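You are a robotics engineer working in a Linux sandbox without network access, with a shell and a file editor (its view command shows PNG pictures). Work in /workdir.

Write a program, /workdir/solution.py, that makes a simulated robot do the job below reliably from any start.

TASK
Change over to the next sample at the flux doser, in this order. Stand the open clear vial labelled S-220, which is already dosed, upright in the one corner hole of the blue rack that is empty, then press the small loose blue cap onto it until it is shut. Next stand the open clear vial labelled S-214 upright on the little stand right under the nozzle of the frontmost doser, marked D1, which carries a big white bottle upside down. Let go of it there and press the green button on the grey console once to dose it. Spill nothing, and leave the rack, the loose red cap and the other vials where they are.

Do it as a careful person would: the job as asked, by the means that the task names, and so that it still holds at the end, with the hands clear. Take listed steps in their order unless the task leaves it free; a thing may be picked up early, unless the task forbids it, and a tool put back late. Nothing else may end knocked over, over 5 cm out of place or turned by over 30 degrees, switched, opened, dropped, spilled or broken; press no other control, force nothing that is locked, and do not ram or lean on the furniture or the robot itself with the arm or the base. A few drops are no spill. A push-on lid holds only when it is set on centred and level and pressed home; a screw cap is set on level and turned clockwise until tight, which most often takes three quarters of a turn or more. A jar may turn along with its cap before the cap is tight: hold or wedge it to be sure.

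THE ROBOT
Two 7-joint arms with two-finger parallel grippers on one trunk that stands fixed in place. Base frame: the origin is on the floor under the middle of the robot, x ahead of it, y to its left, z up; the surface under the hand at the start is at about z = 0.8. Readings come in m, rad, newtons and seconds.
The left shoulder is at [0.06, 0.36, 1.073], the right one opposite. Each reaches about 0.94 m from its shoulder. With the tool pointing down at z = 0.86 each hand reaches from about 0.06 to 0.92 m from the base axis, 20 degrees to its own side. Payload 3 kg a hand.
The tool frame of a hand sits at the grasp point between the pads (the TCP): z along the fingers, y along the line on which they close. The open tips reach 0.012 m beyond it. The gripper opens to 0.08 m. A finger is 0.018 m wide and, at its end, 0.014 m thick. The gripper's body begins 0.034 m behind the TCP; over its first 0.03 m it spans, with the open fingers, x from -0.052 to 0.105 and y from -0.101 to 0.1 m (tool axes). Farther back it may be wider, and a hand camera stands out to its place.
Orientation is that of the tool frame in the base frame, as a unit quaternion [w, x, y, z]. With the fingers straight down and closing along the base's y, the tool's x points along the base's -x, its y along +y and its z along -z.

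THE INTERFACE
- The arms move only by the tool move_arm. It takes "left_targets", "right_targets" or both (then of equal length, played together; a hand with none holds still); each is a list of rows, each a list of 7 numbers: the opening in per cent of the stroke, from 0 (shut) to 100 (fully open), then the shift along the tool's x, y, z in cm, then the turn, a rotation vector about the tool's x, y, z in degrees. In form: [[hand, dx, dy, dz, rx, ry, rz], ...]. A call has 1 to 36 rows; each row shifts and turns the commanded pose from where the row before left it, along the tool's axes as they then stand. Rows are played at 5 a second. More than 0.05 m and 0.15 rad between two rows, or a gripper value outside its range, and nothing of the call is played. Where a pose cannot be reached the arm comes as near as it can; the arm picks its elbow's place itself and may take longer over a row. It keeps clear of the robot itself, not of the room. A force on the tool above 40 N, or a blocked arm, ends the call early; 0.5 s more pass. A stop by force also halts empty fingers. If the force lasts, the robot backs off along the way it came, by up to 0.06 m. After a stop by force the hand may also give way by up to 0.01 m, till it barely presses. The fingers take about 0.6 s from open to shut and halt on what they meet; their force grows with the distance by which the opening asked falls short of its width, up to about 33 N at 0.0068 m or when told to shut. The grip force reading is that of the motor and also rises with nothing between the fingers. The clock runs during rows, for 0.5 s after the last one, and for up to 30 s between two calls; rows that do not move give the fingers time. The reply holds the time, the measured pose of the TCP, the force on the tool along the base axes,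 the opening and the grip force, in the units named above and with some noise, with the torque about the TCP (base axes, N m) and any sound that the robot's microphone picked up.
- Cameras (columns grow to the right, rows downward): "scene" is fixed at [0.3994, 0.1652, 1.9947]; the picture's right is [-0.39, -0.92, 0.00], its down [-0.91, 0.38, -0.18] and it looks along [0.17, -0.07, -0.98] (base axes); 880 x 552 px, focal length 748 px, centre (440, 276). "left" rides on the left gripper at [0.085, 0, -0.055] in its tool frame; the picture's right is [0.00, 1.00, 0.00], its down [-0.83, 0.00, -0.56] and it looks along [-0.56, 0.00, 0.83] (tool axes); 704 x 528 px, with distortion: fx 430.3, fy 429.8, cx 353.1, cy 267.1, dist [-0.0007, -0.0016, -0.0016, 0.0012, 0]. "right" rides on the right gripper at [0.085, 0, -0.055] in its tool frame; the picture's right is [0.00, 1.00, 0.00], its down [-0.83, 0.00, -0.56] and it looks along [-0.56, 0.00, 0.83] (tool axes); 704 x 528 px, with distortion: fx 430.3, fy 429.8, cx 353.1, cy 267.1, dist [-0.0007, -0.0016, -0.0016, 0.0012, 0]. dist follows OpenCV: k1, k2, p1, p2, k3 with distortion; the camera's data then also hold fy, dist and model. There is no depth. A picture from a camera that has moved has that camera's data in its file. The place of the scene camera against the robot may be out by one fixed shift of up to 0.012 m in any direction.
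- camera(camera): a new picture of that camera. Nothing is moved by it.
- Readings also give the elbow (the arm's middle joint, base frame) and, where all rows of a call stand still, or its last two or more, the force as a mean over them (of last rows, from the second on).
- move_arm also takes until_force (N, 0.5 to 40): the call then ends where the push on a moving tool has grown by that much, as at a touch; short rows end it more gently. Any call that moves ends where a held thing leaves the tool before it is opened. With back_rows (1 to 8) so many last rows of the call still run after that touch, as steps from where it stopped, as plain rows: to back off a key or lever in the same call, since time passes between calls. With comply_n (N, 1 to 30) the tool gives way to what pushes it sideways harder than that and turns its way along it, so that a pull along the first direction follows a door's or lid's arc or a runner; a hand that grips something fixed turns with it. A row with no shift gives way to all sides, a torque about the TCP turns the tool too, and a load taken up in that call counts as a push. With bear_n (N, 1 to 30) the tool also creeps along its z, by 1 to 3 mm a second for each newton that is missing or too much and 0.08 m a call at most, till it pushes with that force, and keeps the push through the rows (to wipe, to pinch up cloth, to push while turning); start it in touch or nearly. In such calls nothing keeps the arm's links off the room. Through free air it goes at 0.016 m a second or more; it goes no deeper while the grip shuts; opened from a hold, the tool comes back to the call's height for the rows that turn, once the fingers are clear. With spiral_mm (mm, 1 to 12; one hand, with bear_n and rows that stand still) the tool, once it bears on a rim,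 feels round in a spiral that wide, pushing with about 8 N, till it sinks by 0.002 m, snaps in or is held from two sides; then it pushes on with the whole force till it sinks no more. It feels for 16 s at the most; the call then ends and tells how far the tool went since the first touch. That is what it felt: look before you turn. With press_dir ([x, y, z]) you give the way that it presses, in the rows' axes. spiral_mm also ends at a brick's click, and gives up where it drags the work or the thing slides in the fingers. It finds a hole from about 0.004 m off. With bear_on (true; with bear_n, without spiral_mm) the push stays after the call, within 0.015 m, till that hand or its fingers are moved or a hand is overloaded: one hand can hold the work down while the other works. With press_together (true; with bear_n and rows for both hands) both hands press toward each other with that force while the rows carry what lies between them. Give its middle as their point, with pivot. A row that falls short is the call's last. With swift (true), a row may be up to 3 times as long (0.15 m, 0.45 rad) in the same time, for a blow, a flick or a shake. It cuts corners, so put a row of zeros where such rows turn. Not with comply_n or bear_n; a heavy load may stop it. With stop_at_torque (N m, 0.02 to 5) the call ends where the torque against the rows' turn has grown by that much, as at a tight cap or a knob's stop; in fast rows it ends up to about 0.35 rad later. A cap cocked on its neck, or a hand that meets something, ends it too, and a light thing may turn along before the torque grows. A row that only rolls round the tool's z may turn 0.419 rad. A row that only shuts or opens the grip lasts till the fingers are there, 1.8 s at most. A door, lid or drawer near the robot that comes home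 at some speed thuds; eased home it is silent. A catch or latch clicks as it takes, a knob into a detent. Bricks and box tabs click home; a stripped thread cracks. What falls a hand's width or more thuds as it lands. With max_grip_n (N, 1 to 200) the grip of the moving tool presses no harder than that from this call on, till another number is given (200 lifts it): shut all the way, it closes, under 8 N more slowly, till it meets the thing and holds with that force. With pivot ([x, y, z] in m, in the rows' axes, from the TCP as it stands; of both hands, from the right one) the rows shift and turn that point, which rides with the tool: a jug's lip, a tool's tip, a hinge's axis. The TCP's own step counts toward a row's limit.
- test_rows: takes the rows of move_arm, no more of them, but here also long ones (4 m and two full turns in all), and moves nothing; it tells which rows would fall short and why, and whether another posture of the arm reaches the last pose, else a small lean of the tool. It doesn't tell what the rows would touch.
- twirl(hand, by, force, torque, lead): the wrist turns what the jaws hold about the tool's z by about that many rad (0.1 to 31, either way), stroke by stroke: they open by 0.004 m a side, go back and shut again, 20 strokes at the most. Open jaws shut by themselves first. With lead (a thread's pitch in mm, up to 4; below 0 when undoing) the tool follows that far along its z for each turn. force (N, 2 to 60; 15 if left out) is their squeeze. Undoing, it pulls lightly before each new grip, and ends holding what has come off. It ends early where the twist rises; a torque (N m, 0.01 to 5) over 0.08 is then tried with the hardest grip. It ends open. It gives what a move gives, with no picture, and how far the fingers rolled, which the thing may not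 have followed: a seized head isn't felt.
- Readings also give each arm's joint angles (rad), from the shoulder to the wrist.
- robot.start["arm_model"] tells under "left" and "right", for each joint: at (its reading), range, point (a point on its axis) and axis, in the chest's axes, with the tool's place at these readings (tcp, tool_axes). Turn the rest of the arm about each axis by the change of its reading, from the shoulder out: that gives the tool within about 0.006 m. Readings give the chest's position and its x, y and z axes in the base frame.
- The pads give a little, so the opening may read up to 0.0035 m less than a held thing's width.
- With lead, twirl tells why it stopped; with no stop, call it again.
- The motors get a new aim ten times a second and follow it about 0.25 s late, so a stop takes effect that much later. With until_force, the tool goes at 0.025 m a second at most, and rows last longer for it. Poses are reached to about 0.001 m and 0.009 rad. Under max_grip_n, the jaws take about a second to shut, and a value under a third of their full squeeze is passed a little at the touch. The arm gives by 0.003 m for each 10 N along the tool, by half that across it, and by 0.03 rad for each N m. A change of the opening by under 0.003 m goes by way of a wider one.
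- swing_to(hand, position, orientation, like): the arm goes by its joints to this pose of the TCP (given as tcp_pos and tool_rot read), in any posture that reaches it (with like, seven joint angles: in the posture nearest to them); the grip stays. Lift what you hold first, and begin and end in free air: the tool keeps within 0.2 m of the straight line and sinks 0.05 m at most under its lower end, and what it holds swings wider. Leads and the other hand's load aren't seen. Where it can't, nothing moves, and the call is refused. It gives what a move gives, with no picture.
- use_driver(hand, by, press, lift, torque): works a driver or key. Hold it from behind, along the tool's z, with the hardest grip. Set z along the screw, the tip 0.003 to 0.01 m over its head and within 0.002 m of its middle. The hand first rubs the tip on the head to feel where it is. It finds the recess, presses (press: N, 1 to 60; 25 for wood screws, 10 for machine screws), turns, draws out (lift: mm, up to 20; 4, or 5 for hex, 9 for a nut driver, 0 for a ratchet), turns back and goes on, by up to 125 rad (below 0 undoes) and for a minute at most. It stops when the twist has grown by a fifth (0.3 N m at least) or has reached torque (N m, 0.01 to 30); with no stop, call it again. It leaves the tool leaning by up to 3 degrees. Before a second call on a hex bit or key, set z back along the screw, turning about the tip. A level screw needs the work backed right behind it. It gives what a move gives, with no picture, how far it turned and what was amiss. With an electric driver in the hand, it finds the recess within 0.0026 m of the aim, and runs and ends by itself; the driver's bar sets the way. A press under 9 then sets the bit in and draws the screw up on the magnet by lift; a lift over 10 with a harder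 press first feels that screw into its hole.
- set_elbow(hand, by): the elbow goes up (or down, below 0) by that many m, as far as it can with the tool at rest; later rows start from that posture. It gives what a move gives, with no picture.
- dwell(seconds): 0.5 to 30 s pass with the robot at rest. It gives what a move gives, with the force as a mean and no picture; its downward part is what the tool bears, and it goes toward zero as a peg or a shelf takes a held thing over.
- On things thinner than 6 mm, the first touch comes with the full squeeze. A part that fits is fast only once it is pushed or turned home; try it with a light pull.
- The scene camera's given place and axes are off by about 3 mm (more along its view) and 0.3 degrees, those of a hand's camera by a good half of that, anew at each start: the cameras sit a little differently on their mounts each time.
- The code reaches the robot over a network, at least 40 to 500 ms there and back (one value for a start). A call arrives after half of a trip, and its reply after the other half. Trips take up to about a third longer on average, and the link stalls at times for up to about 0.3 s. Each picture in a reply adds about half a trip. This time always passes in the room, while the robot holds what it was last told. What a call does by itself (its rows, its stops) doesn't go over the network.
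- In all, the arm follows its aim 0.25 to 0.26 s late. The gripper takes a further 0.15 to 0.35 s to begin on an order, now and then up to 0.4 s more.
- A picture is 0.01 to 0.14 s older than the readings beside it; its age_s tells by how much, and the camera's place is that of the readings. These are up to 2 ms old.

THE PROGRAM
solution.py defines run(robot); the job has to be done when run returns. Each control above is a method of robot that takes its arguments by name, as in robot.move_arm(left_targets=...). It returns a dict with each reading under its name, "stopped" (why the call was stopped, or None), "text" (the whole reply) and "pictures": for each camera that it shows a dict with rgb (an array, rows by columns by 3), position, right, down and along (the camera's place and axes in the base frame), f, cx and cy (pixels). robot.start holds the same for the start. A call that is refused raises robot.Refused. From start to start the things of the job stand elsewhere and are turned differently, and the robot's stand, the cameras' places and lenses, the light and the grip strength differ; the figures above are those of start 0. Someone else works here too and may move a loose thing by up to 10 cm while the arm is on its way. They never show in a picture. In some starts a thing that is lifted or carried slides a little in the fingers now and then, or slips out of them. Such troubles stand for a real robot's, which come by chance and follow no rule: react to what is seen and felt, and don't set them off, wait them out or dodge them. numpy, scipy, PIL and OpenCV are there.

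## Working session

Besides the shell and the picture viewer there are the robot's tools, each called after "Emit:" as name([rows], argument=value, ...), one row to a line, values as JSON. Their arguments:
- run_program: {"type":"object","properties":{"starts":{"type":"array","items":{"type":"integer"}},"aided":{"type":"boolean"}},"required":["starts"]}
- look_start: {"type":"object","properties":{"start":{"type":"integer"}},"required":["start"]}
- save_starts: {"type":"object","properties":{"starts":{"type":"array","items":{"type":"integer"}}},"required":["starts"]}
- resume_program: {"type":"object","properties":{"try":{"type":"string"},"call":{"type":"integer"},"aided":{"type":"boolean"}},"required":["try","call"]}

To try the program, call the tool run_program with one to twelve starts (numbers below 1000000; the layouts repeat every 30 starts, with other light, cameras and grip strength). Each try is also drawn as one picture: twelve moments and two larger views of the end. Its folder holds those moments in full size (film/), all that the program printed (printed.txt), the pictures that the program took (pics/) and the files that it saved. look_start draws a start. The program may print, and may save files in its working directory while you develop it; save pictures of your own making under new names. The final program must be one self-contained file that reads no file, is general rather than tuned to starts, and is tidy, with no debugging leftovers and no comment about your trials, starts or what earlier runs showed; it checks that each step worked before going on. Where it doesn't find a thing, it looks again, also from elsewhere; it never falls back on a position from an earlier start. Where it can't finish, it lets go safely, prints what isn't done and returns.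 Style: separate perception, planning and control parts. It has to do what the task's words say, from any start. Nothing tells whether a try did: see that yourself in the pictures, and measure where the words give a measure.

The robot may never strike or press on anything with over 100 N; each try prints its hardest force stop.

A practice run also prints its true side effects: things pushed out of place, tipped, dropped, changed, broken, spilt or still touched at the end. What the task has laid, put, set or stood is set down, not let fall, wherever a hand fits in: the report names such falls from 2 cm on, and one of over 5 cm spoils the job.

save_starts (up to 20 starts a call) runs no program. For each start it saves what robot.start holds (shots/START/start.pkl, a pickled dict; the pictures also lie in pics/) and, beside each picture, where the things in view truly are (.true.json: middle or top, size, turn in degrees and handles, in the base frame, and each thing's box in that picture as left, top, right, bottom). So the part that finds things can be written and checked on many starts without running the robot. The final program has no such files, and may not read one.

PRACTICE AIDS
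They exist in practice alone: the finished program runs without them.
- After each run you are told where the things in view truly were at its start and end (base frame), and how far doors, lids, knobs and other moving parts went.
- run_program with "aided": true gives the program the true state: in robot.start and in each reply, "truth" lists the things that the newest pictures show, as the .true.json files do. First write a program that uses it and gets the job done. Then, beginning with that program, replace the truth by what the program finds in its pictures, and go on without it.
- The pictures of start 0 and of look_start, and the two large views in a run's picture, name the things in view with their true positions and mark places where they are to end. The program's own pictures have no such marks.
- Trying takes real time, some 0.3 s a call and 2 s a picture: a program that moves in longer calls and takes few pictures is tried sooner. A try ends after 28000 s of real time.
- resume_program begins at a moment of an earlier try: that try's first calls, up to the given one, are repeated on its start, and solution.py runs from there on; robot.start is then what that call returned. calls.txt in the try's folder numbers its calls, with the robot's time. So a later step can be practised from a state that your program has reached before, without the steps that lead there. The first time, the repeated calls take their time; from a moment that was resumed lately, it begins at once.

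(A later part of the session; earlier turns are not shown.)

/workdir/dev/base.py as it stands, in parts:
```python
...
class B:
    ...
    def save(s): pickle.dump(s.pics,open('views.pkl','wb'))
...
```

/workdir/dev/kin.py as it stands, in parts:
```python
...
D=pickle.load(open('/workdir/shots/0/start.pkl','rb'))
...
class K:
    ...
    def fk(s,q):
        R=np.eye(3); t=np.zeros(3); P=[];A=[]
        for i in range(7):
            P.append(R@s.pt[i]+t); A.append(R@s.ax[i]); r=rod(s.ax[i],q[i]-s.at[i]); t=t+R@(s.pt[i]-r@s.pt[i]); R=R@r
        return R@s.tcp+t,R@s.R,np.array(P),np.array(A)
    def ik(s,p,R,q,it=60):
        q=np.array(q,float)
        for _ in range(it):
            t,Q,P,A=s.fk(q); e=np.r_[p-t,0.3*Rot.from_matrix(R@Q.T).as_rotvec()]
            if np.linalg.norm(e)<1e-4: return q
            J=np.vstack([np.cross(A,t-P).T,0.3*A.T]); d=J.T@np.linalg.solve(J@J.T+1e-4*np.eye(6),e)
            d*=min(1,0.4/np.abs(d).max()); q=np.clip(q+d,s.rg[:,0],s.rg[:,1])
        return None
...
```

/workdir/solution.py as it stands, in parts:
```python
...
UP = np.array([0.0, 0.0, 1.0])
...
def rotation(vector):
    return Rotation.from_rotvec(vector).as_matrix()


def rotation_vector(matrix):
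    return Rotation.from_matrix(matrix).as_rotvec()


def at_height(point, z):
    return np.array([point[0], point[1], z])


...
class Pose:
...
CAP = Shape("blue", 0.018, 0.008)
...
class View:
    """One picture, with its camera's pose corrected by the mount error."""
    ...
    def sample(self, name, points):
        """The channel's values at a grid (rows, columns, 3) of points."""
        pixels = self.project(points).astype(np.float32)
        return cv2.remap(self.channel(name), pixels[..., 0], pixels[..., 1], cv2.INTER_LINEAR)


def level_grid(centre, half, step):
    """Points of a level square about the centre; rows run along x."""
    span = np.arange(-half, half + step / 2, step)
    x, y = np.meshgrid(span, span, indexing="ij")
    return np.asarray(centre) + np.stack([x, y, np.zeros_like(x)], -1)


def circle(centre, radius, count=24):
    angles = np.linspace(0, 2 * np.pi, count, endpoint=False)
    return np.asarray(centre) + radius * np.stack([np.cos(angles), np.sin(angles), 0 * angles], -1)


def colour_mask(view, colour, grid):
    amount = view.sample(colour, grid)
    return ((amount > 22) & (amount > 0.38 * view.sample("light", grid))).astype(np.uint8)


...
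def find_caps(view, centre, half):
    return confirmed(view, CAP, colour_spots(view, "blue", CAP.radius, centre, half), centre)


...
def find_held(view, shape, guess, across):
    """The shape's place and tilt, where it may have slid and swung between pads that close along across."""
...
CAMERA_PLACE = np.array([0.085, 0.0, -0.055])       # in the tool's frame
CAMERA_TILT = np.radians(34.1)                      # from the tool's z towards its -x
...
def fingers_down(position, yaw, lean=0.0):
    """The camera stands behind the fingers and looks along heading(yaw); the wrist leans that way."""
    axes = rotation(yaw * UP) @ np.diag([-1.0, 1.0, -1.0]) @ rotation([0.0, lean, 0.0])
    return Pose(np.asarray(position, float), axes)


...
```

```bash
cd /workdir && cat dev/debug.py; cat dev/mont.py; python - <<'E'
from PIL import Image
names=[120,131,140,151,157,165,172,211,219,230,240,245]
W,H=352,264
im=Image.new('RGB',(W*4,H*3))
for i,n in enumerate(names):
    p=Image.open(f'runs/024_start127/pics/{n:03d}_right.png').crop((176,180,528,444))
    im.paste(p,((i%4)*W,(i//4)*H))
im.save('/tmp/m127.png')
E
```

```text
# ---- debug wrapper (development only)
import pickle,re
np.set_printoptions(precision=2,suppress=True,linewidth=200)
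LOG=open('log.txt','w'); VIEWS=[]; SEEN=set()
def log(*a): print(*a,file=LOG,flush=True)
def mm(v): return np.round(1000*np.asarray(v,float),1)
_call=Link.call
def call(self,control,**k):
    s=_call(self,control,**k); R=self.readings; side='left' if 'left_targets' in k else 'right'
    snd=[l for l in R['text'].split('\n') if 'sound' in l.lower() or 'heard' in l.lower() or 'short' in l.lower()]
    import inspect
    st='>'.join(f.function for f in inspect.stack()[1:7][::-1] if f.function not in('_play','run','<module>','_run','w'))
    log('%.1f'%R['time_s'],st,side[0],len(k.get(side+'_targets',[])),mm(R[side+'_tcp_pos']),'w',mm(R[side+'_grip_width']),'F',np.array(R[side+'_contact_force']),k.get('until_force',''),(s or '').replace('the force on the tool changed by as much as was asked; the commanded pose now lies on the row\'s line, as far along as the tool got','TOUCH'),*snd)
    return s
Link.call=call
_pic=Link.picture
def picture(self,camera):
    r=self.robot.camera(camera=camera); p=r['pictures'][camera]; R=self.readings; self._listen(r)
    VIEWS.append(dict(side=camera,pic=p,tcp=R.get(camera+'_tcp_pos'),rot=R.get(camera+'_tool_rot'),truth=r.get('truth'))); log('  pic',len(VIEWS)-1,camera)
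    for t in r.get('truth') or []:
        k=(t['name'],tuple(t.get('centre',())),t.get('tilt'))
        if ('vial' in t['name']) and k not in SEEN: SEEN.add(k); log('     T',*k)
    return p
Link.picture=picture
def fmt(r):
    if isinstance(r,Fit): return 'Fit %s axis %s sup %.2f'%(mm(r.centre),np.round(np.degrees(r.axis),1),r.support)
    if isinstance(r,Rack): return 'Rack %s %.1f %s'%(mm(r.frame.origin),np.degrees(r.frame.angle),''.join(c[0] for c in r.contents))
    if isinstance(r,Frame): return 'Frame %s %.1f'%(mm(r.origin),np.degrees(r.angle))
    if isinstance(r,Pose): return 'Pose %s yaw %.0f'%(mm(r.position),np.degrees(bearing(r.axes[:,1]))-90)
    if isinstance(r,(list,tuple)): return ' '.join(map(fmt,r))
    if isinstance(r,np.ndarray): return str(mm(r))
    return str(r)
def traced(f):
    def w(*a,**k):
        r=f(*a,**k)
        if not(f.__name__=='find_rims' and a[2]==0.007): log('  ',f.__name__,fmt(r))
        if f.__name__=='roomy_pose': log('     room',mm(clearance(r,a[1],a[2])))
        return r
    return w
for n in('find_rims','find_caps','find_cups','find_rack','find_console','find_mount','find_held','roomy_pose','placing_pose','shows_hole','shows_shut_cap'): globals()[n]=traced(globals()[n])
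VIAL.find=find_rims; BLUE_CAP.find=find_caps
Job.measure_held=traced(Job.measure_held)
_ti=Trouble.__init__
def ti(self,*a): log('TROUBLE',*a); _ti(self,*a)
Trouble.__init__=ti
_run=run
def run(robot):
    try: _run(robot)
    finally: pickle.dump(VIEWS,open('views.pkl','wb')); LOG.close()
import sys,cv2,numpy as np
# mont.py out cols scale rot files...
out,cols,sc,rot=sys.argv[1],int(sys.argv[2]),float(sys.argv[3]),int(sys.argv[4])
ims=[cv2.imread(f) for f in sys.argv[5:]]
h,w=ims[0].shape[:2]
ims=[cv2.resize(i[::-1,::-1] if rot else i,(int(w*sc),int(h*sc)),interpolation=cv2.INTER_AREA if sc<1 else cv2.INTER_CUBIC) for i in ims]
while len(ims)%cols: ims.append(ims[0]*0)
cv2.imwrite(out,np.vstack([np.hstack(ims[i:i+cols]) for i in range(0,len(ims),cols)]))
```

View /tmp/m127.png

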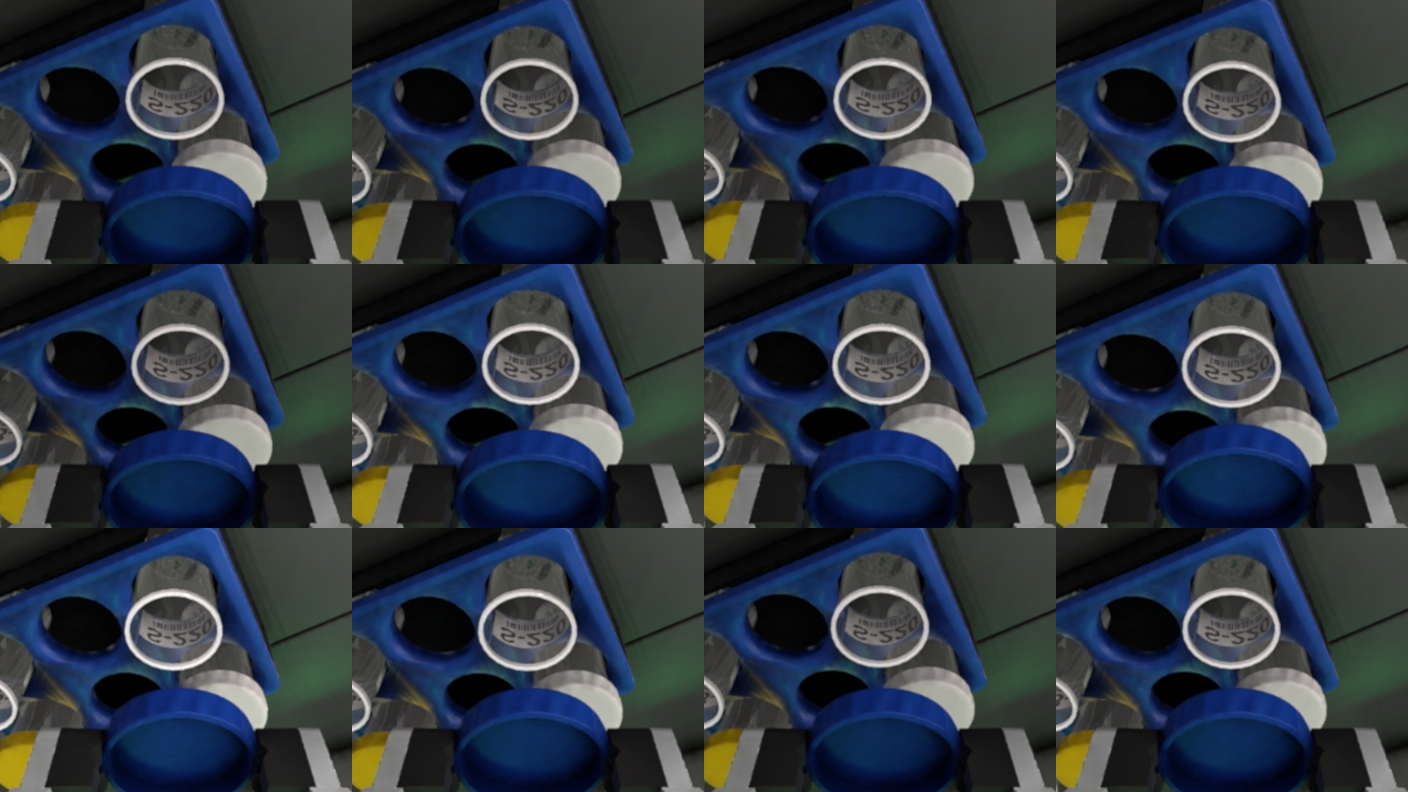

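```bash
cd /workdir && ls runs/024_start142/pics | grep png | tr '\n' ' '; python - <<'E'
from PIL import Image
import glob
fs=[f'runs/024_start127/pics/{n:03d}_right.png' for n in (53,56,78,80,103,105,116,120)]
W,H=352,264
im=Image.new('RGB',(W*4,H*3))
fs2=sorted(glob.glob('runs/024_start142/pics/*_right.png'))
print(fs2)
fs+=fs2[14:18]
for i,f in enumerate(fs):
    p=Image.open(f).resize((W,H)) if 0 else Image.open(f).crop((176,200,528,464))
    im.paste(p,((i%4)*W,(i//4)*H))
im.save('/tmp/m127.png')
E
```

```text
000_left.png 000_right.png 000_scene.png 005_right.png 007_right.png 010_right.png 012_right.png 015_right.png 017_right.png 020_right.png 022_right.png 025_right.png 035_right.png 044_right.png 049_right.png 051_right.png 054_right.png 057_right.png 067_right.png 079_right.png 084_left.png 087_left.png 089_left.png 091_left.png 096_left.png 099_left.png 105_right.png 106_right.png 108_right.png 121_right.png 132_left.png 141_left.png ['runs/024_start142/pics/000_right.png', 'runs/024_start142/pics/005_right.png', 'runs/024_start142/pics/007_right.png', 'runs/024_start142/pics/010_right.png', 'runs/024_start142/pics/012_right.png', 'runs/024_start142/pics/015_right.png', 'runs/024_start142/pics/017_right.png', 'runs/024_start142/pics/020_right.png', 'runs/024_start142/pics/022_right.png', 'runs/024_start142/pics/025_right.png', 'runs/024_start142/pics/035_right.png', 'runs/024_start142/pics/044_right.png', 'runs/024_start142/pics/049_right.png', 'runs/024_start142/pics/051_right.png', 'runs/024_start142/pics/054_right.png', 'runs/024_start142/pics/057_right.png', 'runs/024_start142/pics/067_right.png', 'runs/024_start142/pics/079_right.png', 'runs/024_start142/pics/105_right.png', 'runs/024_start142/pics/106_right.png', 'runs/024_start142/pics/108_right.png',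 'runs/024_start142/pics/121_right.png']
```

View /tmp/m127.png

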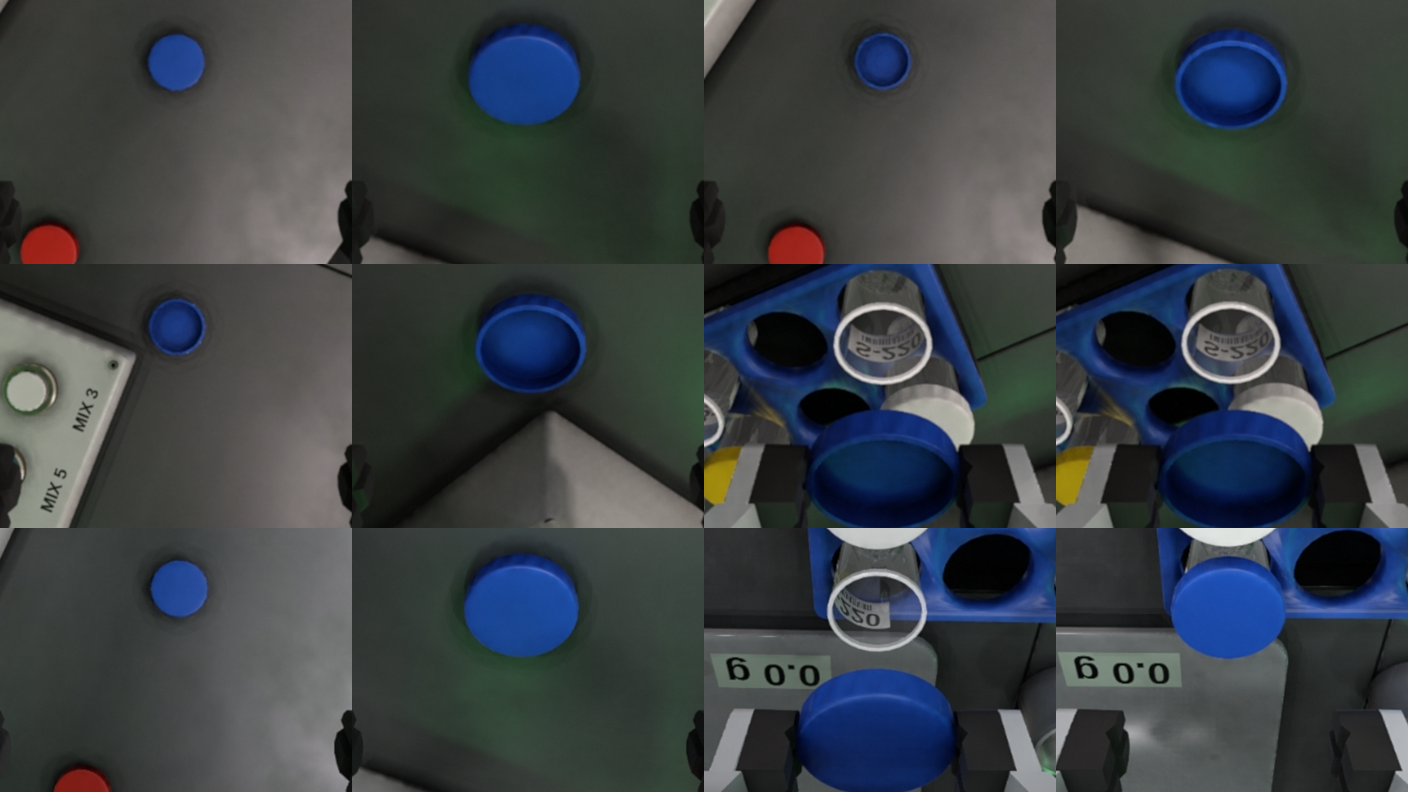

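```bash
cd /workdir && grep -l "held thing left" runs/*/log.txt; for f in $(grep -l "held thing left" runs/*/log.txt); do echo == $f; grep -B7 -A3 "held thing left" $f | cut -c1-260 | head -30; done; sed -n 44,56p runs/024_start135/calls.txt
```

```text
runs/014_start1/log.txt
runs/015_start33/log.txt
== runs/014_start1/log.txt
   find_caps [519.5 -50.8 804. ]
103.5 attempt>cap_dosed_vial>pick>set_opening r 2 [519.9 -50.1 863.4] w 52.6 F [-0.3 -0.2 -0.1]  
105.5 attempt>cap_dosed_vial>pick>trim>move r 7 [519.1 -52.  835.1] w 52.6 F [0.2 0.5 0.2]  
106.5 attempt>cap_dosed_vial>pick>trim>move r 2 [519.3 -51.1 835.2] w 52.6 F [0.9 0.6 1.2]  
108.1 attempt>cap_dosed_vial>pick>feel r 5 [519.9 -49.7 813.7] w 52.6 F [-1.1  0.4 -0.5] 4 
109.1 attempt>cap_dosed_vial>pick>trim>move r 2 [519.7 -51.1 813.8] w 52.6 F [0.4 0.4 0.7]  
111.1 attempt>cap_dosed_vial>pick>grip r 3 [519.7 -51.1 813.8] w 35.6 F [ 0.  -0.2  0.9]  
114.1 attempt>cap_dosed_vial>pick>move r 13 [518.9 -51.3 949.8] w 0.2 F [-0.8 -0.1 -0.2]  stopped in row 12 (right hand): the held thing left the tool; the commanded pose is now the measured one
TROUBLE the right hand was stopped: stopped in row 12 (right hand): the held thing left the tool; the commanded pose is now the measured one
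115.7 attempt>recover>release>set_opening r 2 [519.  -51.2 949.7] w 52.9 F [0.2 0.7 0.6]  
118.1 attempt>recover>move r 9 [518.9 -50.9 999.9] w 52.9 F [ 0.3  0.1 -0.7]  
121.9 attempt>recover>travel>move r 16 [ 421.5 -351.4 1100.4] w 52.9 F [0.1 1.3 0. ]  
== runs/015_start33/log.txt
123.9 attempt>cap_dosed_vial>pick>trim>move r 2 [570.9 -50.1 836.2] w 52.9 F [-0.9 -0.2  0.6]  
125.2 attempt>cap_dosed_vial>pick>trim>move r 2 [571.3 -49.6 835.2] w 52.9 F [-0.2 -0.2 -0.9]  
126.5 attempt>cap_dosed_vial>pick>trim>move r 2 [571.3 -49.6 835.3] w 52.9 F [-0.4  0.6  0.7]  
128.0 attempt>cap_dosed_vial>pick>trim>move r 2 [570.7 -49.1 836. ] w 52.9 F [-0.4 -0.8 -0.1]  
129.3 attempt>cap_dosed_vial>pick>trim>move r 2 [570.7 -49.1 836. ] w 52.9 F [-0.4  0.3 -0.4]  
131.2 attempt>cap_dosed_vial>pick>feel r 5 [569.9 -49.3 813.4] w 52.9 F [ 0.3 -0.1 -0.6] 4 
133.5 attempt>cap_dosed_vial>pick>grip r 3 [569.9 -49.3 813.5] w 35.4 F [ 0.8  1.2 -0.5]  
136.2 attempt>cap_dosed_vial>pick>move r 13 [569.8 -48.7 912.2] w 0.0 F [0.4 0.1 0.4]  stopped in row 9 (right hand): the held thing left the tool; the commanded pose is now the measured one
TROUBLE the right hand was stopped: stopped in row 9 (right hand): the held thing left the tool; the commanded pose is now the measured one
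138.0 attempt>recover>release>set_opening r 2 [569.8 -48.7 911.2] w 52.9 F [-0.4  0.2  0.2]  
140.9 attempt>recover>move r 9 [570.4 -49.4 961.9] w 52.9 F [ 0.9  0.5 -0.7]  
145.2 attempt>recover>travel>move r 17 [ 420.9 -350.3 1098.9] w 52.9 F [ 0.   0.9 -0.1]  
44 105.3 s move_arm
45 105.5 s camera
46 107.2 s move_arm
47 109.3 s move_arm
48 110.4 s move_arm
49 112.0 s move_arm
50 113.2 s move_arm
51 114.3 s move_arm
52 116.5 s move_arm
53 119.8 s move_arm
54 121.5 s move_arm
55 124.0 s move_arm
56 127.9 s move_arm
```

```bash
cd /workdir && cat runs/024_start127/pics/116_right.json | head -c 900; echo; for d in runs/024_*; do echo $d $(ls $d/pics/*_right.png | wc -l) $(ls $d/pics/*_left.png | wc -l); done; ls runs/*/views.pkl | wc -l; cat dev/kin.py | head -70
```

```text
{"position": [0.6497, -0.3573, 0.9802], "right": [-0.8701, 0.4927, -0.0044], "down": [0.406, 0.7221, 0.56], "along": [0.2792, 0.4855, -0.8285], "f": 430.3, "cx": 353.1, "cy": 267.1, "fy": 429.8, "dist": [-0.0007, -0.0016, -0.0016, 0.0012, 0], "model": "radial", "age_s": 0.028}
runs/024_start120 23 9
runs/024_start121 22 9
runs/024_start122 25 9
runs/024_start125 22 9
runs/024_start127 46 1
runs/024_start130 26 9
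runs/024_start132 23 9
runs/024_start134 23 9
runs/024_start135 26 9
runs/024_start136 24 9
runs/024_start142 22 9
runs/024_start149 23 9
39
import numpy as np,pickle
from scipy.spatial.transform import Rotation as Rot
D=pickle.load(open('/workdir/shots/0/start.pkl','rb'))
CH=np.array([0,0,1.073])
def rod(a,t):
    K=np.array([[0,-a[2],a[1]],[a[2],0,-a[0]],[-a[1],a[0],0]]); return np.eye(3)+np.sin(t)*K+(1-np.cos(t))*K@K
class K:
    def __init__(s,h):
        m=D['arm_model'][h]; s.at=np.array(m['at']); s.rg=np.array(m['range']); s.pt=np.array(m['point'])+CH; s.ax=np.array(m['axis']); s.ax/=np.linalg.norm(s.ax,axis=1)[:,None]
        s.tcp=np.array(m['tcp'])+CH; s.R=Rot.from_matrix(np.array(m['tool_axes']).T).as_matrix()
    def fk(s,q):
        R=np.eye(3); t=np.zeros(3); P=[];A=[]
        for i in range(7):
            P.append(R@s.pt[i]+t); A.append(R@s.ax[i]); r=rod(s.ax[i],q[i]-s.at[i]); t=t+R@(s.pt[i]-r@s.pt[i]); R=R@r
        return R@s.tcp+t,R@s.R,np.array(P),np.array(A)
    def ik(s,p,R,q,it=60):
        q=np.array(q,float)
        for _ in range(it):
            t,Q,P,A=s.fk(q); e=np.r_[p-t,0.3*Rot.from_matrix(R@Q.T).as_rotvec()]
            if np.linalg.norm(e)<1e-4: return q
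            J=np.vstack([np.cross(A,t-P).T,0.3*A.T]); d=J.T@np.linalg.solve(J@J.T+1e-4*np.eye(6),e)
            d*=min(1,0.4/np.abs(d).max()); q=np.clip(q+d,s.rg[:,0],s.rg[:,1])
        return None
def side(a,up=False,th=0):
    z=np.array([np.cos(a)*np.cos(th),np.sin(a)*np.cos(th),-np.sin(th)]); y=np.array([-np.sin(a),np.cos(a),0])*(-1 if up else 1)
    return np.stack([np.cross(y,z),y,z],1)
```

```bash
cd /workdir && grep -n "^def \|^class \|    def " src/p*.py | cut -c1-90 | awk -F: '{print $1}' | uniq -c; cat dev/x4.py | head -40; cp solution.py /workdir/dev/solution_v024.py
```

```text
     14 src/p1.py
     23 src/p2.py
     16 src/p2b.py
     21 src/p3.py
     23 src/p4.py
     35 src/p5.py

def run(robot):
    J=Job(robot); J.console=Frame(np.array([0.679,0.072,0.858]),0.0); J.right.opening=0.047
    P=pressing_pose(at_height(J.console.origin,BUTTON_TOP))
    print('corners z',[(a,b,mm((P.position+P.axes@[a*.009,b*.014,.012])[2])) for a in(-1,1) for b in(-1,1)],mm(P.position))
    J.dose(); print(J.pressed)
```

```bash
cd /workdir && cat > dev/h1.py <<'E'
import sys,glob,json,numpy as np
sys.path.insert(0,'/workdir')
from PIL import Image
from solution import *
np.set_printoptions(precision=2,suppress=True,linewidth=200)
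def load(f):
    p=json.load(open(f[:-3]+'json')); p['rgb']=np.array(Image.open(f).convert('RGB')); return p
def profile(v,c,ch):
    return np.array([np.percentile(v.sample(ch,circle(c,r,48)[None]),25) for r in np.arange(0.003,0.0175,0.002)])
for d in sys.argv[1:]:
    for f in sorted(glob.glob(d+'/pics/*_right.png'))[5:]:
        v=View(load(f))
        a=v.axes[:,2]
        if v.eye[2]>1.15: continue
        hit=v.eye+a*(0.804-v.eye[2])/a[2]
        for c in find_caps(v,hit,0.03):
            top=at_height(c,0.808); pr=profile(v,top,'light')
            print(f[5:],'z %.2f tilt %2.0f'%(v.eye[2],np.degrees(np.arccos(-a[2]))),'%3.0f'%pr[0],pr/pr[0])
E
python dev/h1.py runs/024_* runs/022_*
```

```text
024_start120/pics/052_right.png z 1.09 tilt  0  73 [1.   1.   0.99 0.99 0.98 0.97 0.96 0.9 ]
024_start120/pics/055_right.png z 0.92 tilt 34  72 [1.   1.   0.98 0.98 0.99 0.99 0.99 0.93]
024_start121/pics/053_right.png z 1.09 tilt  0  89 [1.   1.   1.   1.   0.99 0.99 0.96 0.9 ]
024_start121/pics/057_right.png z 0.92 tilt 34  72 [1.   1.   0.99 1.   1.   0.99 0.98 0.93]
024_start122/pics/054_right.png z 1.09 tilt  0  74 [1.   1.   1.   1.   1.   0.99 0.98 0.92]
024_start125/pics/055_right.png z 1.09 tilt  0  64 [1.   0.99 0.99 0.98 0.98 0.97 0.94 0.87]
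024_start125/pics/058_right.png z 0.92 tilt 34  61 [1.   1.   0.99 0.98 0.98 0.97 0.95 0.91]
024_start127/pics/053_right.png z 1.09 tilt  0  79 [1.   1.   1.   1.   1.01 1.   0.97 0.87]
024_start127/pics/056_right.png z 0.92 tilt 34  72 [1.   1.01 1.02 1.01 1.   0.99 0.97 0.79]
024_start127/pics/078_right.png z 1.09 tilt  0  71 [1.   0.95 0.92 0.87 0.73 0.56 0.46 0.89]
024_start127/pics/080_right.png z 0.92 tilt 34  75 [1.   0.93 0.78 0.6  0.48 0.46 0.47 0.9 ]
024_start127/pics/103_right.png z 1.09 tilt  0  72 [1.   0.95 0.92 0.87 0.74 0.56 0.38 0.84]
024_start127/pics/105_right.png z 0.92 tilt 34  58 [1.   0.92 0.75 0.55 0.47 0.39 0.37 0.96]
024_start127/pics/199_right.png z 1.08 tilt  0  75 [1.   0.94 0.93 0.89 0.73 0.56 0.42 0.85]
024_start127/pics/202_right.png z 0.92 tilt 34  68 [1.   0.94 0.76 0.58 0.46 0.41 0.38 0.98]
024_start130/pics/055_right.png z 1.08 tilt  0  79 [1.   1.   1.   1.   1.   1.   0.99 0.95]
024_start130/pics/058_right.png z 0.92 tilt 34  65 [1.   1.01 1.01 1.01 1.01 1.   0.99 0.91]
024_start132/pics/052_right.png z 1.09 tilt  0 107 [1.   0.99 0.99 0.99 0.98 0.98 0.97 0.92]
024_start132/pics/054_right.png z 0.92 tilt 34  82 [1.   0.99 0.96 0.95 0.94 0.93 0.92 0.88]
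024_start134/pics/052_right.png z 1.09 tilt  0 102 [1.   1.   1.   0.99 0.98 0.98 0.96 0.89]
024_start134/pics/054_right.png z 0.92 tilt 34  85 [1.   0.99 0.98 0.98 0.96 0.96 0.94 0.89]
024_start135/pics/057_right.png z 1.09 tilt  0  78 [1.   1.   0.99 1.   1.   1.   0.97 0.89]
024_start135/pics/060_right.png z 0.92 tilt 34  82 [1.   1.   1.   1.   0.99 0.98 0.95 0.81]
024_start135/pics/082_right.png z 1.09 tilt  0  98 [1.   1.   1.   1.   1.   1.   0.97 0.9 ]
024_start135/pics/085_right.png z 0.92 tilt 34  76 [1.   1.   1.   0.98 0.97 0.96 0.94 0.82]
024_start136/pics/051_right.png z 1.09 tilt  0  98 [1.   1.   0.99 0.99 0.99 0.99 0.98 0.95]
024_start136/pics/053_right.png z 0.92 tilt 34  91 [1.   1.   1.   0.99 0.99 0.98 0.97 0.94]
024_start142/pics/054_right.png z 1.09 tilt  0  85 [1.   0.99 0.98 0.98 0.96 0.96 0.94 0.89]
024_start142/pics/057_right.png z 0.92 tilt 34  82 [1.   0.99 1.   0.99 0.98 0.97 0.95 0.9 ]
024_start149/pics/054_right.png z 1.08 tilt  0  79 [1.   0.99 0.98 0.97 0.97 0.95 0.91 0.85]
024_start149/pics/057_right.png z 0.92 tilt 34  73 [1.   0.99 0.99 0.99 0.98 0.97 0.96 0.8 ]
022_start47/pics/052_right.png z 1.09 tilt  0  75 [1.   1.   1.   0.99 0.99 0.99 0.98 0.93]
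022_start47/pics/055_right.png z 0.92 tilt 34  79 [1.   0.98 0.97 0.95 0.94 0.94 0.93 0.87]
022_start48/pics/053_right.png z 1.09 tilt  0  78 [1.   1.   1.   1.   1.   0.99 0.97 0.92]
022_start48/pics/056_right.png z 0.92 tilt 34  74 [1.   0.98 0.96 0.94 0.93 0.92 0.92 0.77]
022_start49/pics/055_right.png z 1.09 tilt  0  94 [1.   1.   0.99 1.   0.99 0.99 0.97 0.93]
022_start49/pics/058_right.png z 0.92 tilt 34  81 [1.   1.   1.   0.99 1.   1.   0.98 0.93]
022_start50/pics/052_right.png z 1.09 tilt  0  96 [1.   0.99 0.98 0.98 0.97 0.96 0.92 0.87]
022_start50/pics/055_right.png z 0.92 tilt 34  84 [1.   0.99 0.95 0.95 0.93 0.92 0.91 0.84]
022_start51/pics/057_right.png z 1.08 tilt  0  84 [1.   1.   1.   0.99 0.99 0.99 0.97 0.93]
022_start51/pics/060_right.png z 0.92 tilt 34  87 [1.   1.   0.99 0.99 0.98 0.96 0.96 0.83]
022_start52/pics/053_right.png z 1.09 tilt  0  65 [1.   1.   0.99 0.98 0.97 0.97 0.95 0.9 ]
022_start52/pics/056_right.png z 0.92 tilt 34  71 [1.   1.   1.   1.   0.99 0.98 0.96 0.93]
022_start53/pics/053_right.png z 1.09 tilt  0  75 [1.   1.   0.99 1.   0.99 0.99 0.96 0.91]
022_start53/pics/056_right.png z 0.92 tilt 34  70 [1.   1.   1.   0.99 0.99 0.98 0.96 0.9 ]
022_start54/pics/056_right.png z 1.08 tilt  0  79 [1.   1.   0.99 0.98 0.98 0.96 0.93 0.89]
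022_start54/pics/059_right.png z 0.92 tilt 34  77 [1.   0.99 0.99 0.98 0.97 0.96 0.95 0.91]
022_start56/pics/054_right.png z 1.09 tilt  0  81 [1.   1.   1.   1.   1.   1.   0.98 0.95]
022_start56/pics/056_right.png z 0.92 tilt 34  73 [1.   0.99 0.98 0.97 0.96 0.95 0.95 0.88]
022_start57/pics/053_right.png z 1.08 tilt  0  89 [1.   1.   1.   1.   1.01 1.   0.99 0.9 ]
022_start57/pics/056_right.png z 0.92 tilt 34  75 [1.   0.99 0.99 0.99 0.99 0.98 0.97 0.9 ]
022_start58/pics/057_right.png z 1.09 tilt  0  87 [1.   0.99 0.99 0.98 0.98 0.96 0.92 0.89]
022_start58/pics/060_right.png z 0.92 tilt 34  97 [1.   0.98 0.98 0.98 0.97 0.96 0.95 0.85]
022_start59/pics/054_right.png z 1.09 tilt  0  89 [1.   0.99 1.   0.98 0.98 0.97 0.94 0.93]
```

```bash
cd /workdir && cat > dev/h2.py <<'E'
import sys,glob,json,numpy as np
sys.path.insert(0,'/workdir')
from PIL import Image
from solution import *
np.set_printoptions(precision=2,suppress=True,linewidth=200)
def load(f):
    p=json.load(open(f[:-3]+'json')); p['rgb']=np.array(Image.open(f).convert('RGB')); return p
s,c=np.sin(CAMERA_TILT),np.cos(CAMERA_TILT)
M=np.array([[0,1,0],[-c,0,-s],[-s,0,c]]).T
for d in sys.argv[1:]:
    n=0
    for f in sorted(glob.glob(d+'/pics/*_right.png'))[5:]:
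        v=View(load(f)); A=v.axes@M.T; t=v.eye-A@CAMERA_PLACE
        if A[2,2]>-0.99: continue
        g=t-0.0095*UP
        if colour_mask(v,'blue',level_grid(g,0.012,0.002)).mean()<0.8 or t[2]<0.9: continue
        fit=find_held(v,CAP,g,A[:,1])
        top=fit.centre+0.004*UP
        pr=np.array([np.percentile(v.sample('light',circle(top,r,48)[None]),25) for r in np.arange(0.003,0.0175,0.002)])
        print(f[5:],'sup %.2f'%fit.support,'%3.0f'%pr[0],pr/pr[0]); n+=1
        if n>=(1 if '127' not in d else 20): break
E
python dev/h2.py runs/024_* runs/022_* runs/015_*
```

```text
024_start120/pics/065_right.png sup 0.99  41 [1.   1.04 1.04 1.   0.99 0.91 0.85 0.68]
024_start121/pics/068_right.png sup 0.99  51 [1.   1.   0.99 0.99 0.97 0.91 0.83 0.66]
024_start122/pics/072_right.png sup 0.96  43 [1.   1.01 1.   0.99 0.96 0.92 0.87 0.64]
024_start125/pics/073_right.png sup 1.00  43 [1.   1.01 1.03 1.02 0.98 0.94 0.86 0.71]
024_start127/pics/116_right.png sup 0.83  35 [1.   0.79 0.59 0.47 0.45 0.43 0.43 0.9 ]
024_start127/pics/120_right.png sup 0.86  35 [1.   0.76 0.55 0.44 0.42 0.42 0.42 0.85]
024_start127/pics/131_right.png sup 0.85  32 [1.   0.79 0.6  0.48 0.44 0.43 0.43 0.95]
024_start127/pics/140_right.png sup 0.85  35 [1.   0.78 0.58 0.44 0.44 0.43 0.43 0.88]
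024_start127/pics/151_right.png sup 0.85  35 [1.   0.77 0.58 0.45 0.46 0.42 0.44 0.89]
024_start127/pics/157_right.png sup 0.85  34 [1.   0.78 0.56 0.44 0.45 0.42 0.43 0.9 ]
024_start127/pics/165_right.png sup 0.88  36 [1.   0.76 0.58 0.47 0.45 0.44 0.44 0.92]
024_start127/pics/172_right.png sup 0.86  36 [1.   0.78 0.57 0.45 0.43 0.45 0.47 0.89]
024_start127/pics/211_right.png sup 0.88  34 [1.   0.78 0.58 0.48 0.44 0.45 0.47 0.93]
024_start127/pics/219_right.png sup 0.85  40 [1.   0.76 0.62 0.49 0.45 0.46 0.44 0.82]
024_start127/pics/230_right.png sup 0.86  35 [1.   0.78 0.62 0.49 0.47 0.44 0.48 0.92]
024_start127/pics/240_right.png sup 0.85  33 [1.   0.76 0.59 0.48 0.44 0.45 0.46 0.9 ]
024_start127/pics/245_right.png sup 0.83  34 [1.   0.79 0.58 0.48 0.46 0.45 0.47 0.9 ]
024_start127/pics/251_right.png sup 0.85  36 [1.   0.76 0.59 0.48 0.43 0.45 0.46 0.87]
024_start127/pics/255_right.png sup 0.86  32 [1.   0.75 0.55 0.48 0.43 0.43 0.42 0.96]
024_start127/pics/260_right.png sup 0.85  33 [1.   0.77 0.58 0.47 0.44 0.46 0.47 0.95]
024_start130/pics/070_right.png sup 1.00  45 [1.   1.01 1.02 1.01 0.99 0.93 0.85 0.68]
024_start132/pics/065_right.png sup 1.00  74 [1.   1.01 1.   0.99 0.95 0.92 0.84 0.75]
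024_start134/pics/067_right.png sup 0.97  62 [1.   1.01 1.   0.98 0.96 0.89 0.8  0.7 ]
024_start135/pics/098_right.png sup 1.00  48 [1.   1.01 0.98 0.99 0.97 0.91 0.82 0.68]
024_start136/pics/064_right.png sup 0.99  69 [1.   1.   1.01 1.   0.98 0.94 0.86 0.75]
024_start142/pics/067_right.png sup 1.00  46 [1.   0.98 0.98 0.98 0.98 0.96 0.85 0.66]
024_start149/pics/069_right.png sup 0.97  47 [1.   0.99 0.99 0.98 0.97 0.91 0.86 0.72]
022_start47/pics/065_right.png sup 0.97  47 [1.   1.01 1.01 0.99 0.99 0.96 0.89 0.75]
022_start48/pics/072_right.png sup 0.99  52 [1.   1.03 1.01 1.01 1.   0.93 0.86 0.69]
022_start49/pics/069_right.png sup 0.97  63 [1.   1.01 1.   0.97 0.92 0.88 0.85 0.74]
022_start50/pics/065_right.png sup 0.96  63 [1.   1.02 1.01 1.01 0.99 0.96 0.87 0.77]
022_start51/pics/071_right.png sup 1.00  57 [1.   0.98 0.99 0.98 0.96 0.91 0.84 0.72]
022_start52/pics/066_right.png sup 1.00  46 [1.   1.   0.99 0.98 0.99 0.91 0.83 0.71]
022_start53/pics/066_right.png sup 0.99  45 [1.   1.01 1.01 0.96 0.92 0.88 0.81 0.61]
022_start54/pics/069_right.png sup 0.96  55 [1.   1.02 1.05 1.02 0.99 0.93 0.82 0.69]
022_start56/pics/067_right.png sup 0.99  55 [1.   1.   1.   0.99 0.99 0.93 0.85 0.74]
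022_start57/pics/066_right.png sup 1.00  57 [1.   1.   0.99 0.98 0.97 0.91 0.83 0.64]
022_start58/pics/073_right.png sup 1.00  64 [1.   1.   1.   0.99 0.97 0.93 0.89 0.67]
022_start59/pics/071_right.png sup 0.99  50 [1.   0.98 1.01 1.03 1.04 1.   0.89 0.71]
015_start33/pics/107_right.png sup 1.00  51 [1.   1.01 1.01 1.02 1.01 0.95 0.88 0.75]
015_start34/pics/076_right.png sup 0.97  58 [1.   0.99 0.97 0.93 0.87 0.85 0.8  0.7 ]
015_start35/pics/076_right.png sup 0.99  50 [1.   1.   0.98 0.96 0.92 0.87 0.79 0.67]
015_start36/pics/068_right.png sup 0.99  57 [1.   1.   0.99 0.99 0.99 0.93 0.85 0.65]
015_start38/pics/081_right.png sup 1.00  62 [1.   1.   0.99 0.96 0.95 0.92 0.88 0.67]
015_start39/pics/069_right.png sup 0.99  47 [1.   1.02 1.   0.98 0.93 0.87 0.85 0.68]
015_start41/pics/075_right.png sup 0.97  57 [1.   0.98 0.97 0.95 0.93 0.88 0.83 0.67]
015_start43/pics/073_right.png sup 0.97  48 [1.   1.   0.96 0.92 0.86 0.85 0.83 0.75]
```

```bash
cd /workdir && cat > dev/h3.py <<'E'
import sys; sys.path.insert(0,'/workdir'); sys.path.insert(0,'/workdir/dev')
from kin import K,D
from solution import *
np.set_printoptions(precision=2,suppress=True,linewidth=200)
def follow(side,poses):
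    k=K(side); q=np.array(D[side+'_joint angles']); p,R,_,_=k.fk(q); cur=Pose(p,R); worst=9
    for g in poses:
        t=rotation_vector(cur.axes.T@g.axes)
        for s in np.linspace(0,1,15)[1:]:
            q2=k.ik(cur.position+s*(g.position-cur.position),cur.axes@rotation(s*t),q)
            if q2 is None: return 'FAIL at',g.position,s,q
            q=q2; worst=min(worst,np.min(np.minimum(q-k.rg[:,0],k.rg[:,1]-q)))
        cur=g
    return 'ok margin %.2f'%worst,q,k.fk(q)[2][3],k.fk(q)[2][5]
print(K('left').rg.T)
for P in ([0.5,0,1.05],[0.45,0,1.0],[0.55,0.0,1.05]):
  P=np.array(P)
  for yr,yl in((90,0),(0,-90),(0,90),(45,45),(45,-45),(135,45)):
    r=fingers_down(P+[0,-0.15,0],np.radians(yr)); l=fingers_down(P+[0,0.15,0],np.radians(yl))
    print(P,yr,yl)
    print('   R',*follow('right',[r,Pose(P,rotation([np.pi/2,0,0])@r.axes)]))
    print('   L',*follow('left',[l,Pose(P,rotation([-np.pi/2,0,0])@l.axes)]))
E
python dev/h3.py
```

```text
[[-2.86 -1.73 -2.86  0.1  -2.86 -0.58 -3.65]
 [ 2.86  1.73  2.86  3.04  2.86  3.12  2.08]]
[0.5  0.   1.05] 90 0
   R ok margin 0.65 [ 0.48  0.12 -0.1   2.37  1.88  1.36 -2.52] [ 0.17 -0.31  1.38] [ 0.45 -0.21  1.12]
   L ok margin 0.65 [ 0.34  0.12  0.03  2.37  1.87  1.34 -0.95] [0.17 0.32 1.38] [0.45 0.21 1.12]
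[0.5  0.   1.05] 0 -90
   R ok margin 0.65 [ 0.4   0.12 -0.03  2.37  1.88  1.35 -0.95] [ 0.17 -0.32  1.38] [ 0.45 -0.21  1.12]
   L ok margin 0.64 [ 0.54  0.12 -0.17  2.37  1.88  1.36 -2.52] [0.17 0.31 1.38] [0.45 0.21 1.12]
[0.5  0.   1.05] 0 90
   R ok margin 0.65 [ 0.4   0.12 -0.03  2.37  1.88  1.35 -0.95] [ 0.17 -0.32  1.38] [ 0.45 -0.21  1.12]
   L ok margin 0.13 [0.14 0.12 0.24 2.37 1.86 1.32 0.61] [0.17 0.32 1.38] [0.45 0.21 1.12]
[0.5  0.   1.05] 45 45
   R ok margin 0.65 [ 0.44  0.12 -0.07  2.37  1.88  1.35 -1.74] [ 0.17 -0.31  1.38] [ 0.45 -0.21  1.12]
   L ok margin 0.65 [ 0.24  0.12  0.13  2.37  1.87  1.33 -0.17] [0.17 0.32 1.38] [0.45 0.21 1.12]
[0.5  0.   1.05] 45 -45
   R ok margin 0.65 [ 0.44  0.12 -0.07  2.37  1.88  1.35 -1.74] [ 0.17 -0.31  1.38] [ 0.45 -0.21  1.12]
   L ok margin 0.65 [ 0.44  0.12 -0.07  2.37  1.88  1.35 -1.74] [0.17 0.31 1.38] [0.45 0.21 1.12]
[0.5  0.   1.05] 135 45
   R ok margin 0.34 [ 0.52  0.12 -0.14  2.37  1.88  1.36 -3.31] [ 0.17 -0.31  1.38] [ 0.45 -0.21  1.12]
   L ok margin 0.65 [ 0.24  0.12  0.13  2.37  1.87  1.33 -0.17] [0.17 0.32 1.38] [0.45 0.21 1.12]
[0.45 0.   1.  ] 90 0
   R ok margin 0.47 [ 0.64  0.14 -0.23  2.5   1.95  1.4  -2.66] [ 0.17 -0.3   1.37] [ 0.41 -0.21  1.08]
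   L ok margin 0.47 [ 0.46  0.14 -0.04  2.5   1.94  1.38 -1.1 ] [0.17 0.31 1.37] [0.41 0.21 1.08]
[0.45 0.   1.  ] 0 -90
   R ok margin 0.47 [ 0.52  0.14 -0.11  2.5   1.94  1.39 -1.1 ] [ 0.17 -0.31  1.37] [ 0.41 -0.21  1.08]
   L ok margin 0.46 [ 0.71  0.14 -0.3   2.5   1.95  1.41 -2.66] [0.17 0.3  1.37] [0.41 0.21 1.08]
[0.45 0.   1.  ] 0 90
   R ok margin 0.47 [ 0.52  0.14 -0.11  2.5   1.94  1.39 -1.1 ] [ 0.17 -0.31  1.37] [ 0.41 -0.21  1.08]
   L ok margin 0.13 [0.21 0.14 0.2  2.5  1.92 1.35 0.46] [0.18 0.32 1.37] [0.41 0.21 1.08]
[0.45 0.   1.  ] 45 45
   R ok margin 0.47 [ 0.58  0.14 -0.17  2.5   1.95  1.4  -1.88] [ 0.17 -0.3   1.37] [ 0.41 -0.21  1.08]
   L ok margin 0.47 [ 0.33  0.14  0.08  2.5   1.93  1.37 -0.32] [0.18 0.31 1.37] [0.41 0.21 1.08]
[0.45 0.   1.  ] 45 -45
   R ok margin 0.47 [ 0.58  0.14 -0.17  2.5   1.95  1.4  -1.88] [ 0.17 -0.3   1.37] [ 0.41 -0.21  1.08]
   L ok margin 0.47 [ 0.58  0.14 -0.17  2.5   1.95  1.4  -1.88] [0.17 0.3  1.37] [0.41 0.21 1.08]
[0.45 0.   1.  ] 135 45
   R ok margin 0.20 [ 0.7   0.14 -0.29  2.5   1.95  1.41 -3.45] [ 0.17 -0.3   1.37] [ 0.41 -0.21  1.08]
   L ok margin 0.47 [ 0.33  0.14  0.08  2.5   1.93  1.37 -0.32] [0.18 0.31 1.37] [0.41 0.21 1.08]
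[0.55 0.   1.05] 90 0
   R ok margin 0.80 [ 0.24  0.23  0.11  2.22  1.82  1.34 -2.48] [ 0.21 -0.32  1.36] [ 0.5  -0.21  1.12]
   L ok margin 0.80 [ 0.15  0.24  0.2   2.21  1.81  1.32 -0.91] [0.21 0.32 1.36] [0.5  0.21 1.12]
[0.55 0.   1.05] 0 -90
   R ok margin 0.80 [ 0.21  0.23  0.14  2.21  1.82  1.33 -0.91] [ 0.21 -0.32  1.36] [ 0.5  -0.21  1.12]
   L ok margin 0.80 [ 0.3   0.23  0.04  2.22  1.83  1.35 -2.48] [0.21 0.31 1.36] [0.5  0.21 1.12]
[0.55 0.   1.05] 0 90
   R ok margin 0.80 [ 0.21  0.23  0.14  2.21  1.82  1.33 -0.91] [ 0.21 -0.32  1.36] [ 0.5  -0.21  1.12]
   L ok margin 0.11 [-0.01  0.25  0.36  2.21  1.79  1.29  0.65] [0.21 0.33 1.36] [0.5  0.21 1.12]
[0.55 0.   1.05] 45 45
   R ok margin 0.80 [ 0.22  0.23  0.12  2.22  1.82  1.33 -1.7 ] [ 0.21 -0.32  1.36] [ 0.5  -0.21  1.12]
   L ok margin 0.80 [ 0.07  0.24  0.28  2.21  1.8   1.3  -0.13] [0.21 0.33 1.36] [0.5  0.21 1.12]
[0.55 0.   1.05] 45 -45
   R ok margin 0.80 [ 0.22  0.23  0.12  2.22  1.82  1.33 -1.7 ] [ 0.21 -0.32  1.36] [ 0.5  -0.21  1.12]
   L ok margin 0.80 [ 0.22  0.23  0.12  2.22  1.82  1.33 -1.7 ] [0.21 0.32 1.36] [0.5  0.21 1.12]
[0.55 0.   1.05] 135 45
   R ok margin 0.38 [ 0.25  0.23  0.09  2.22  1.82  1.34 -3.27] [ 0.21 -0.31  1.36] [ 0.5  -0.21  1.12]
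   L ok margin 0.80 [ 0.07  0.24  0.28  2.21  1.8   1.3  -0.13] [0.21 0.33 1.36] [0.5  0.21 1.12]
```

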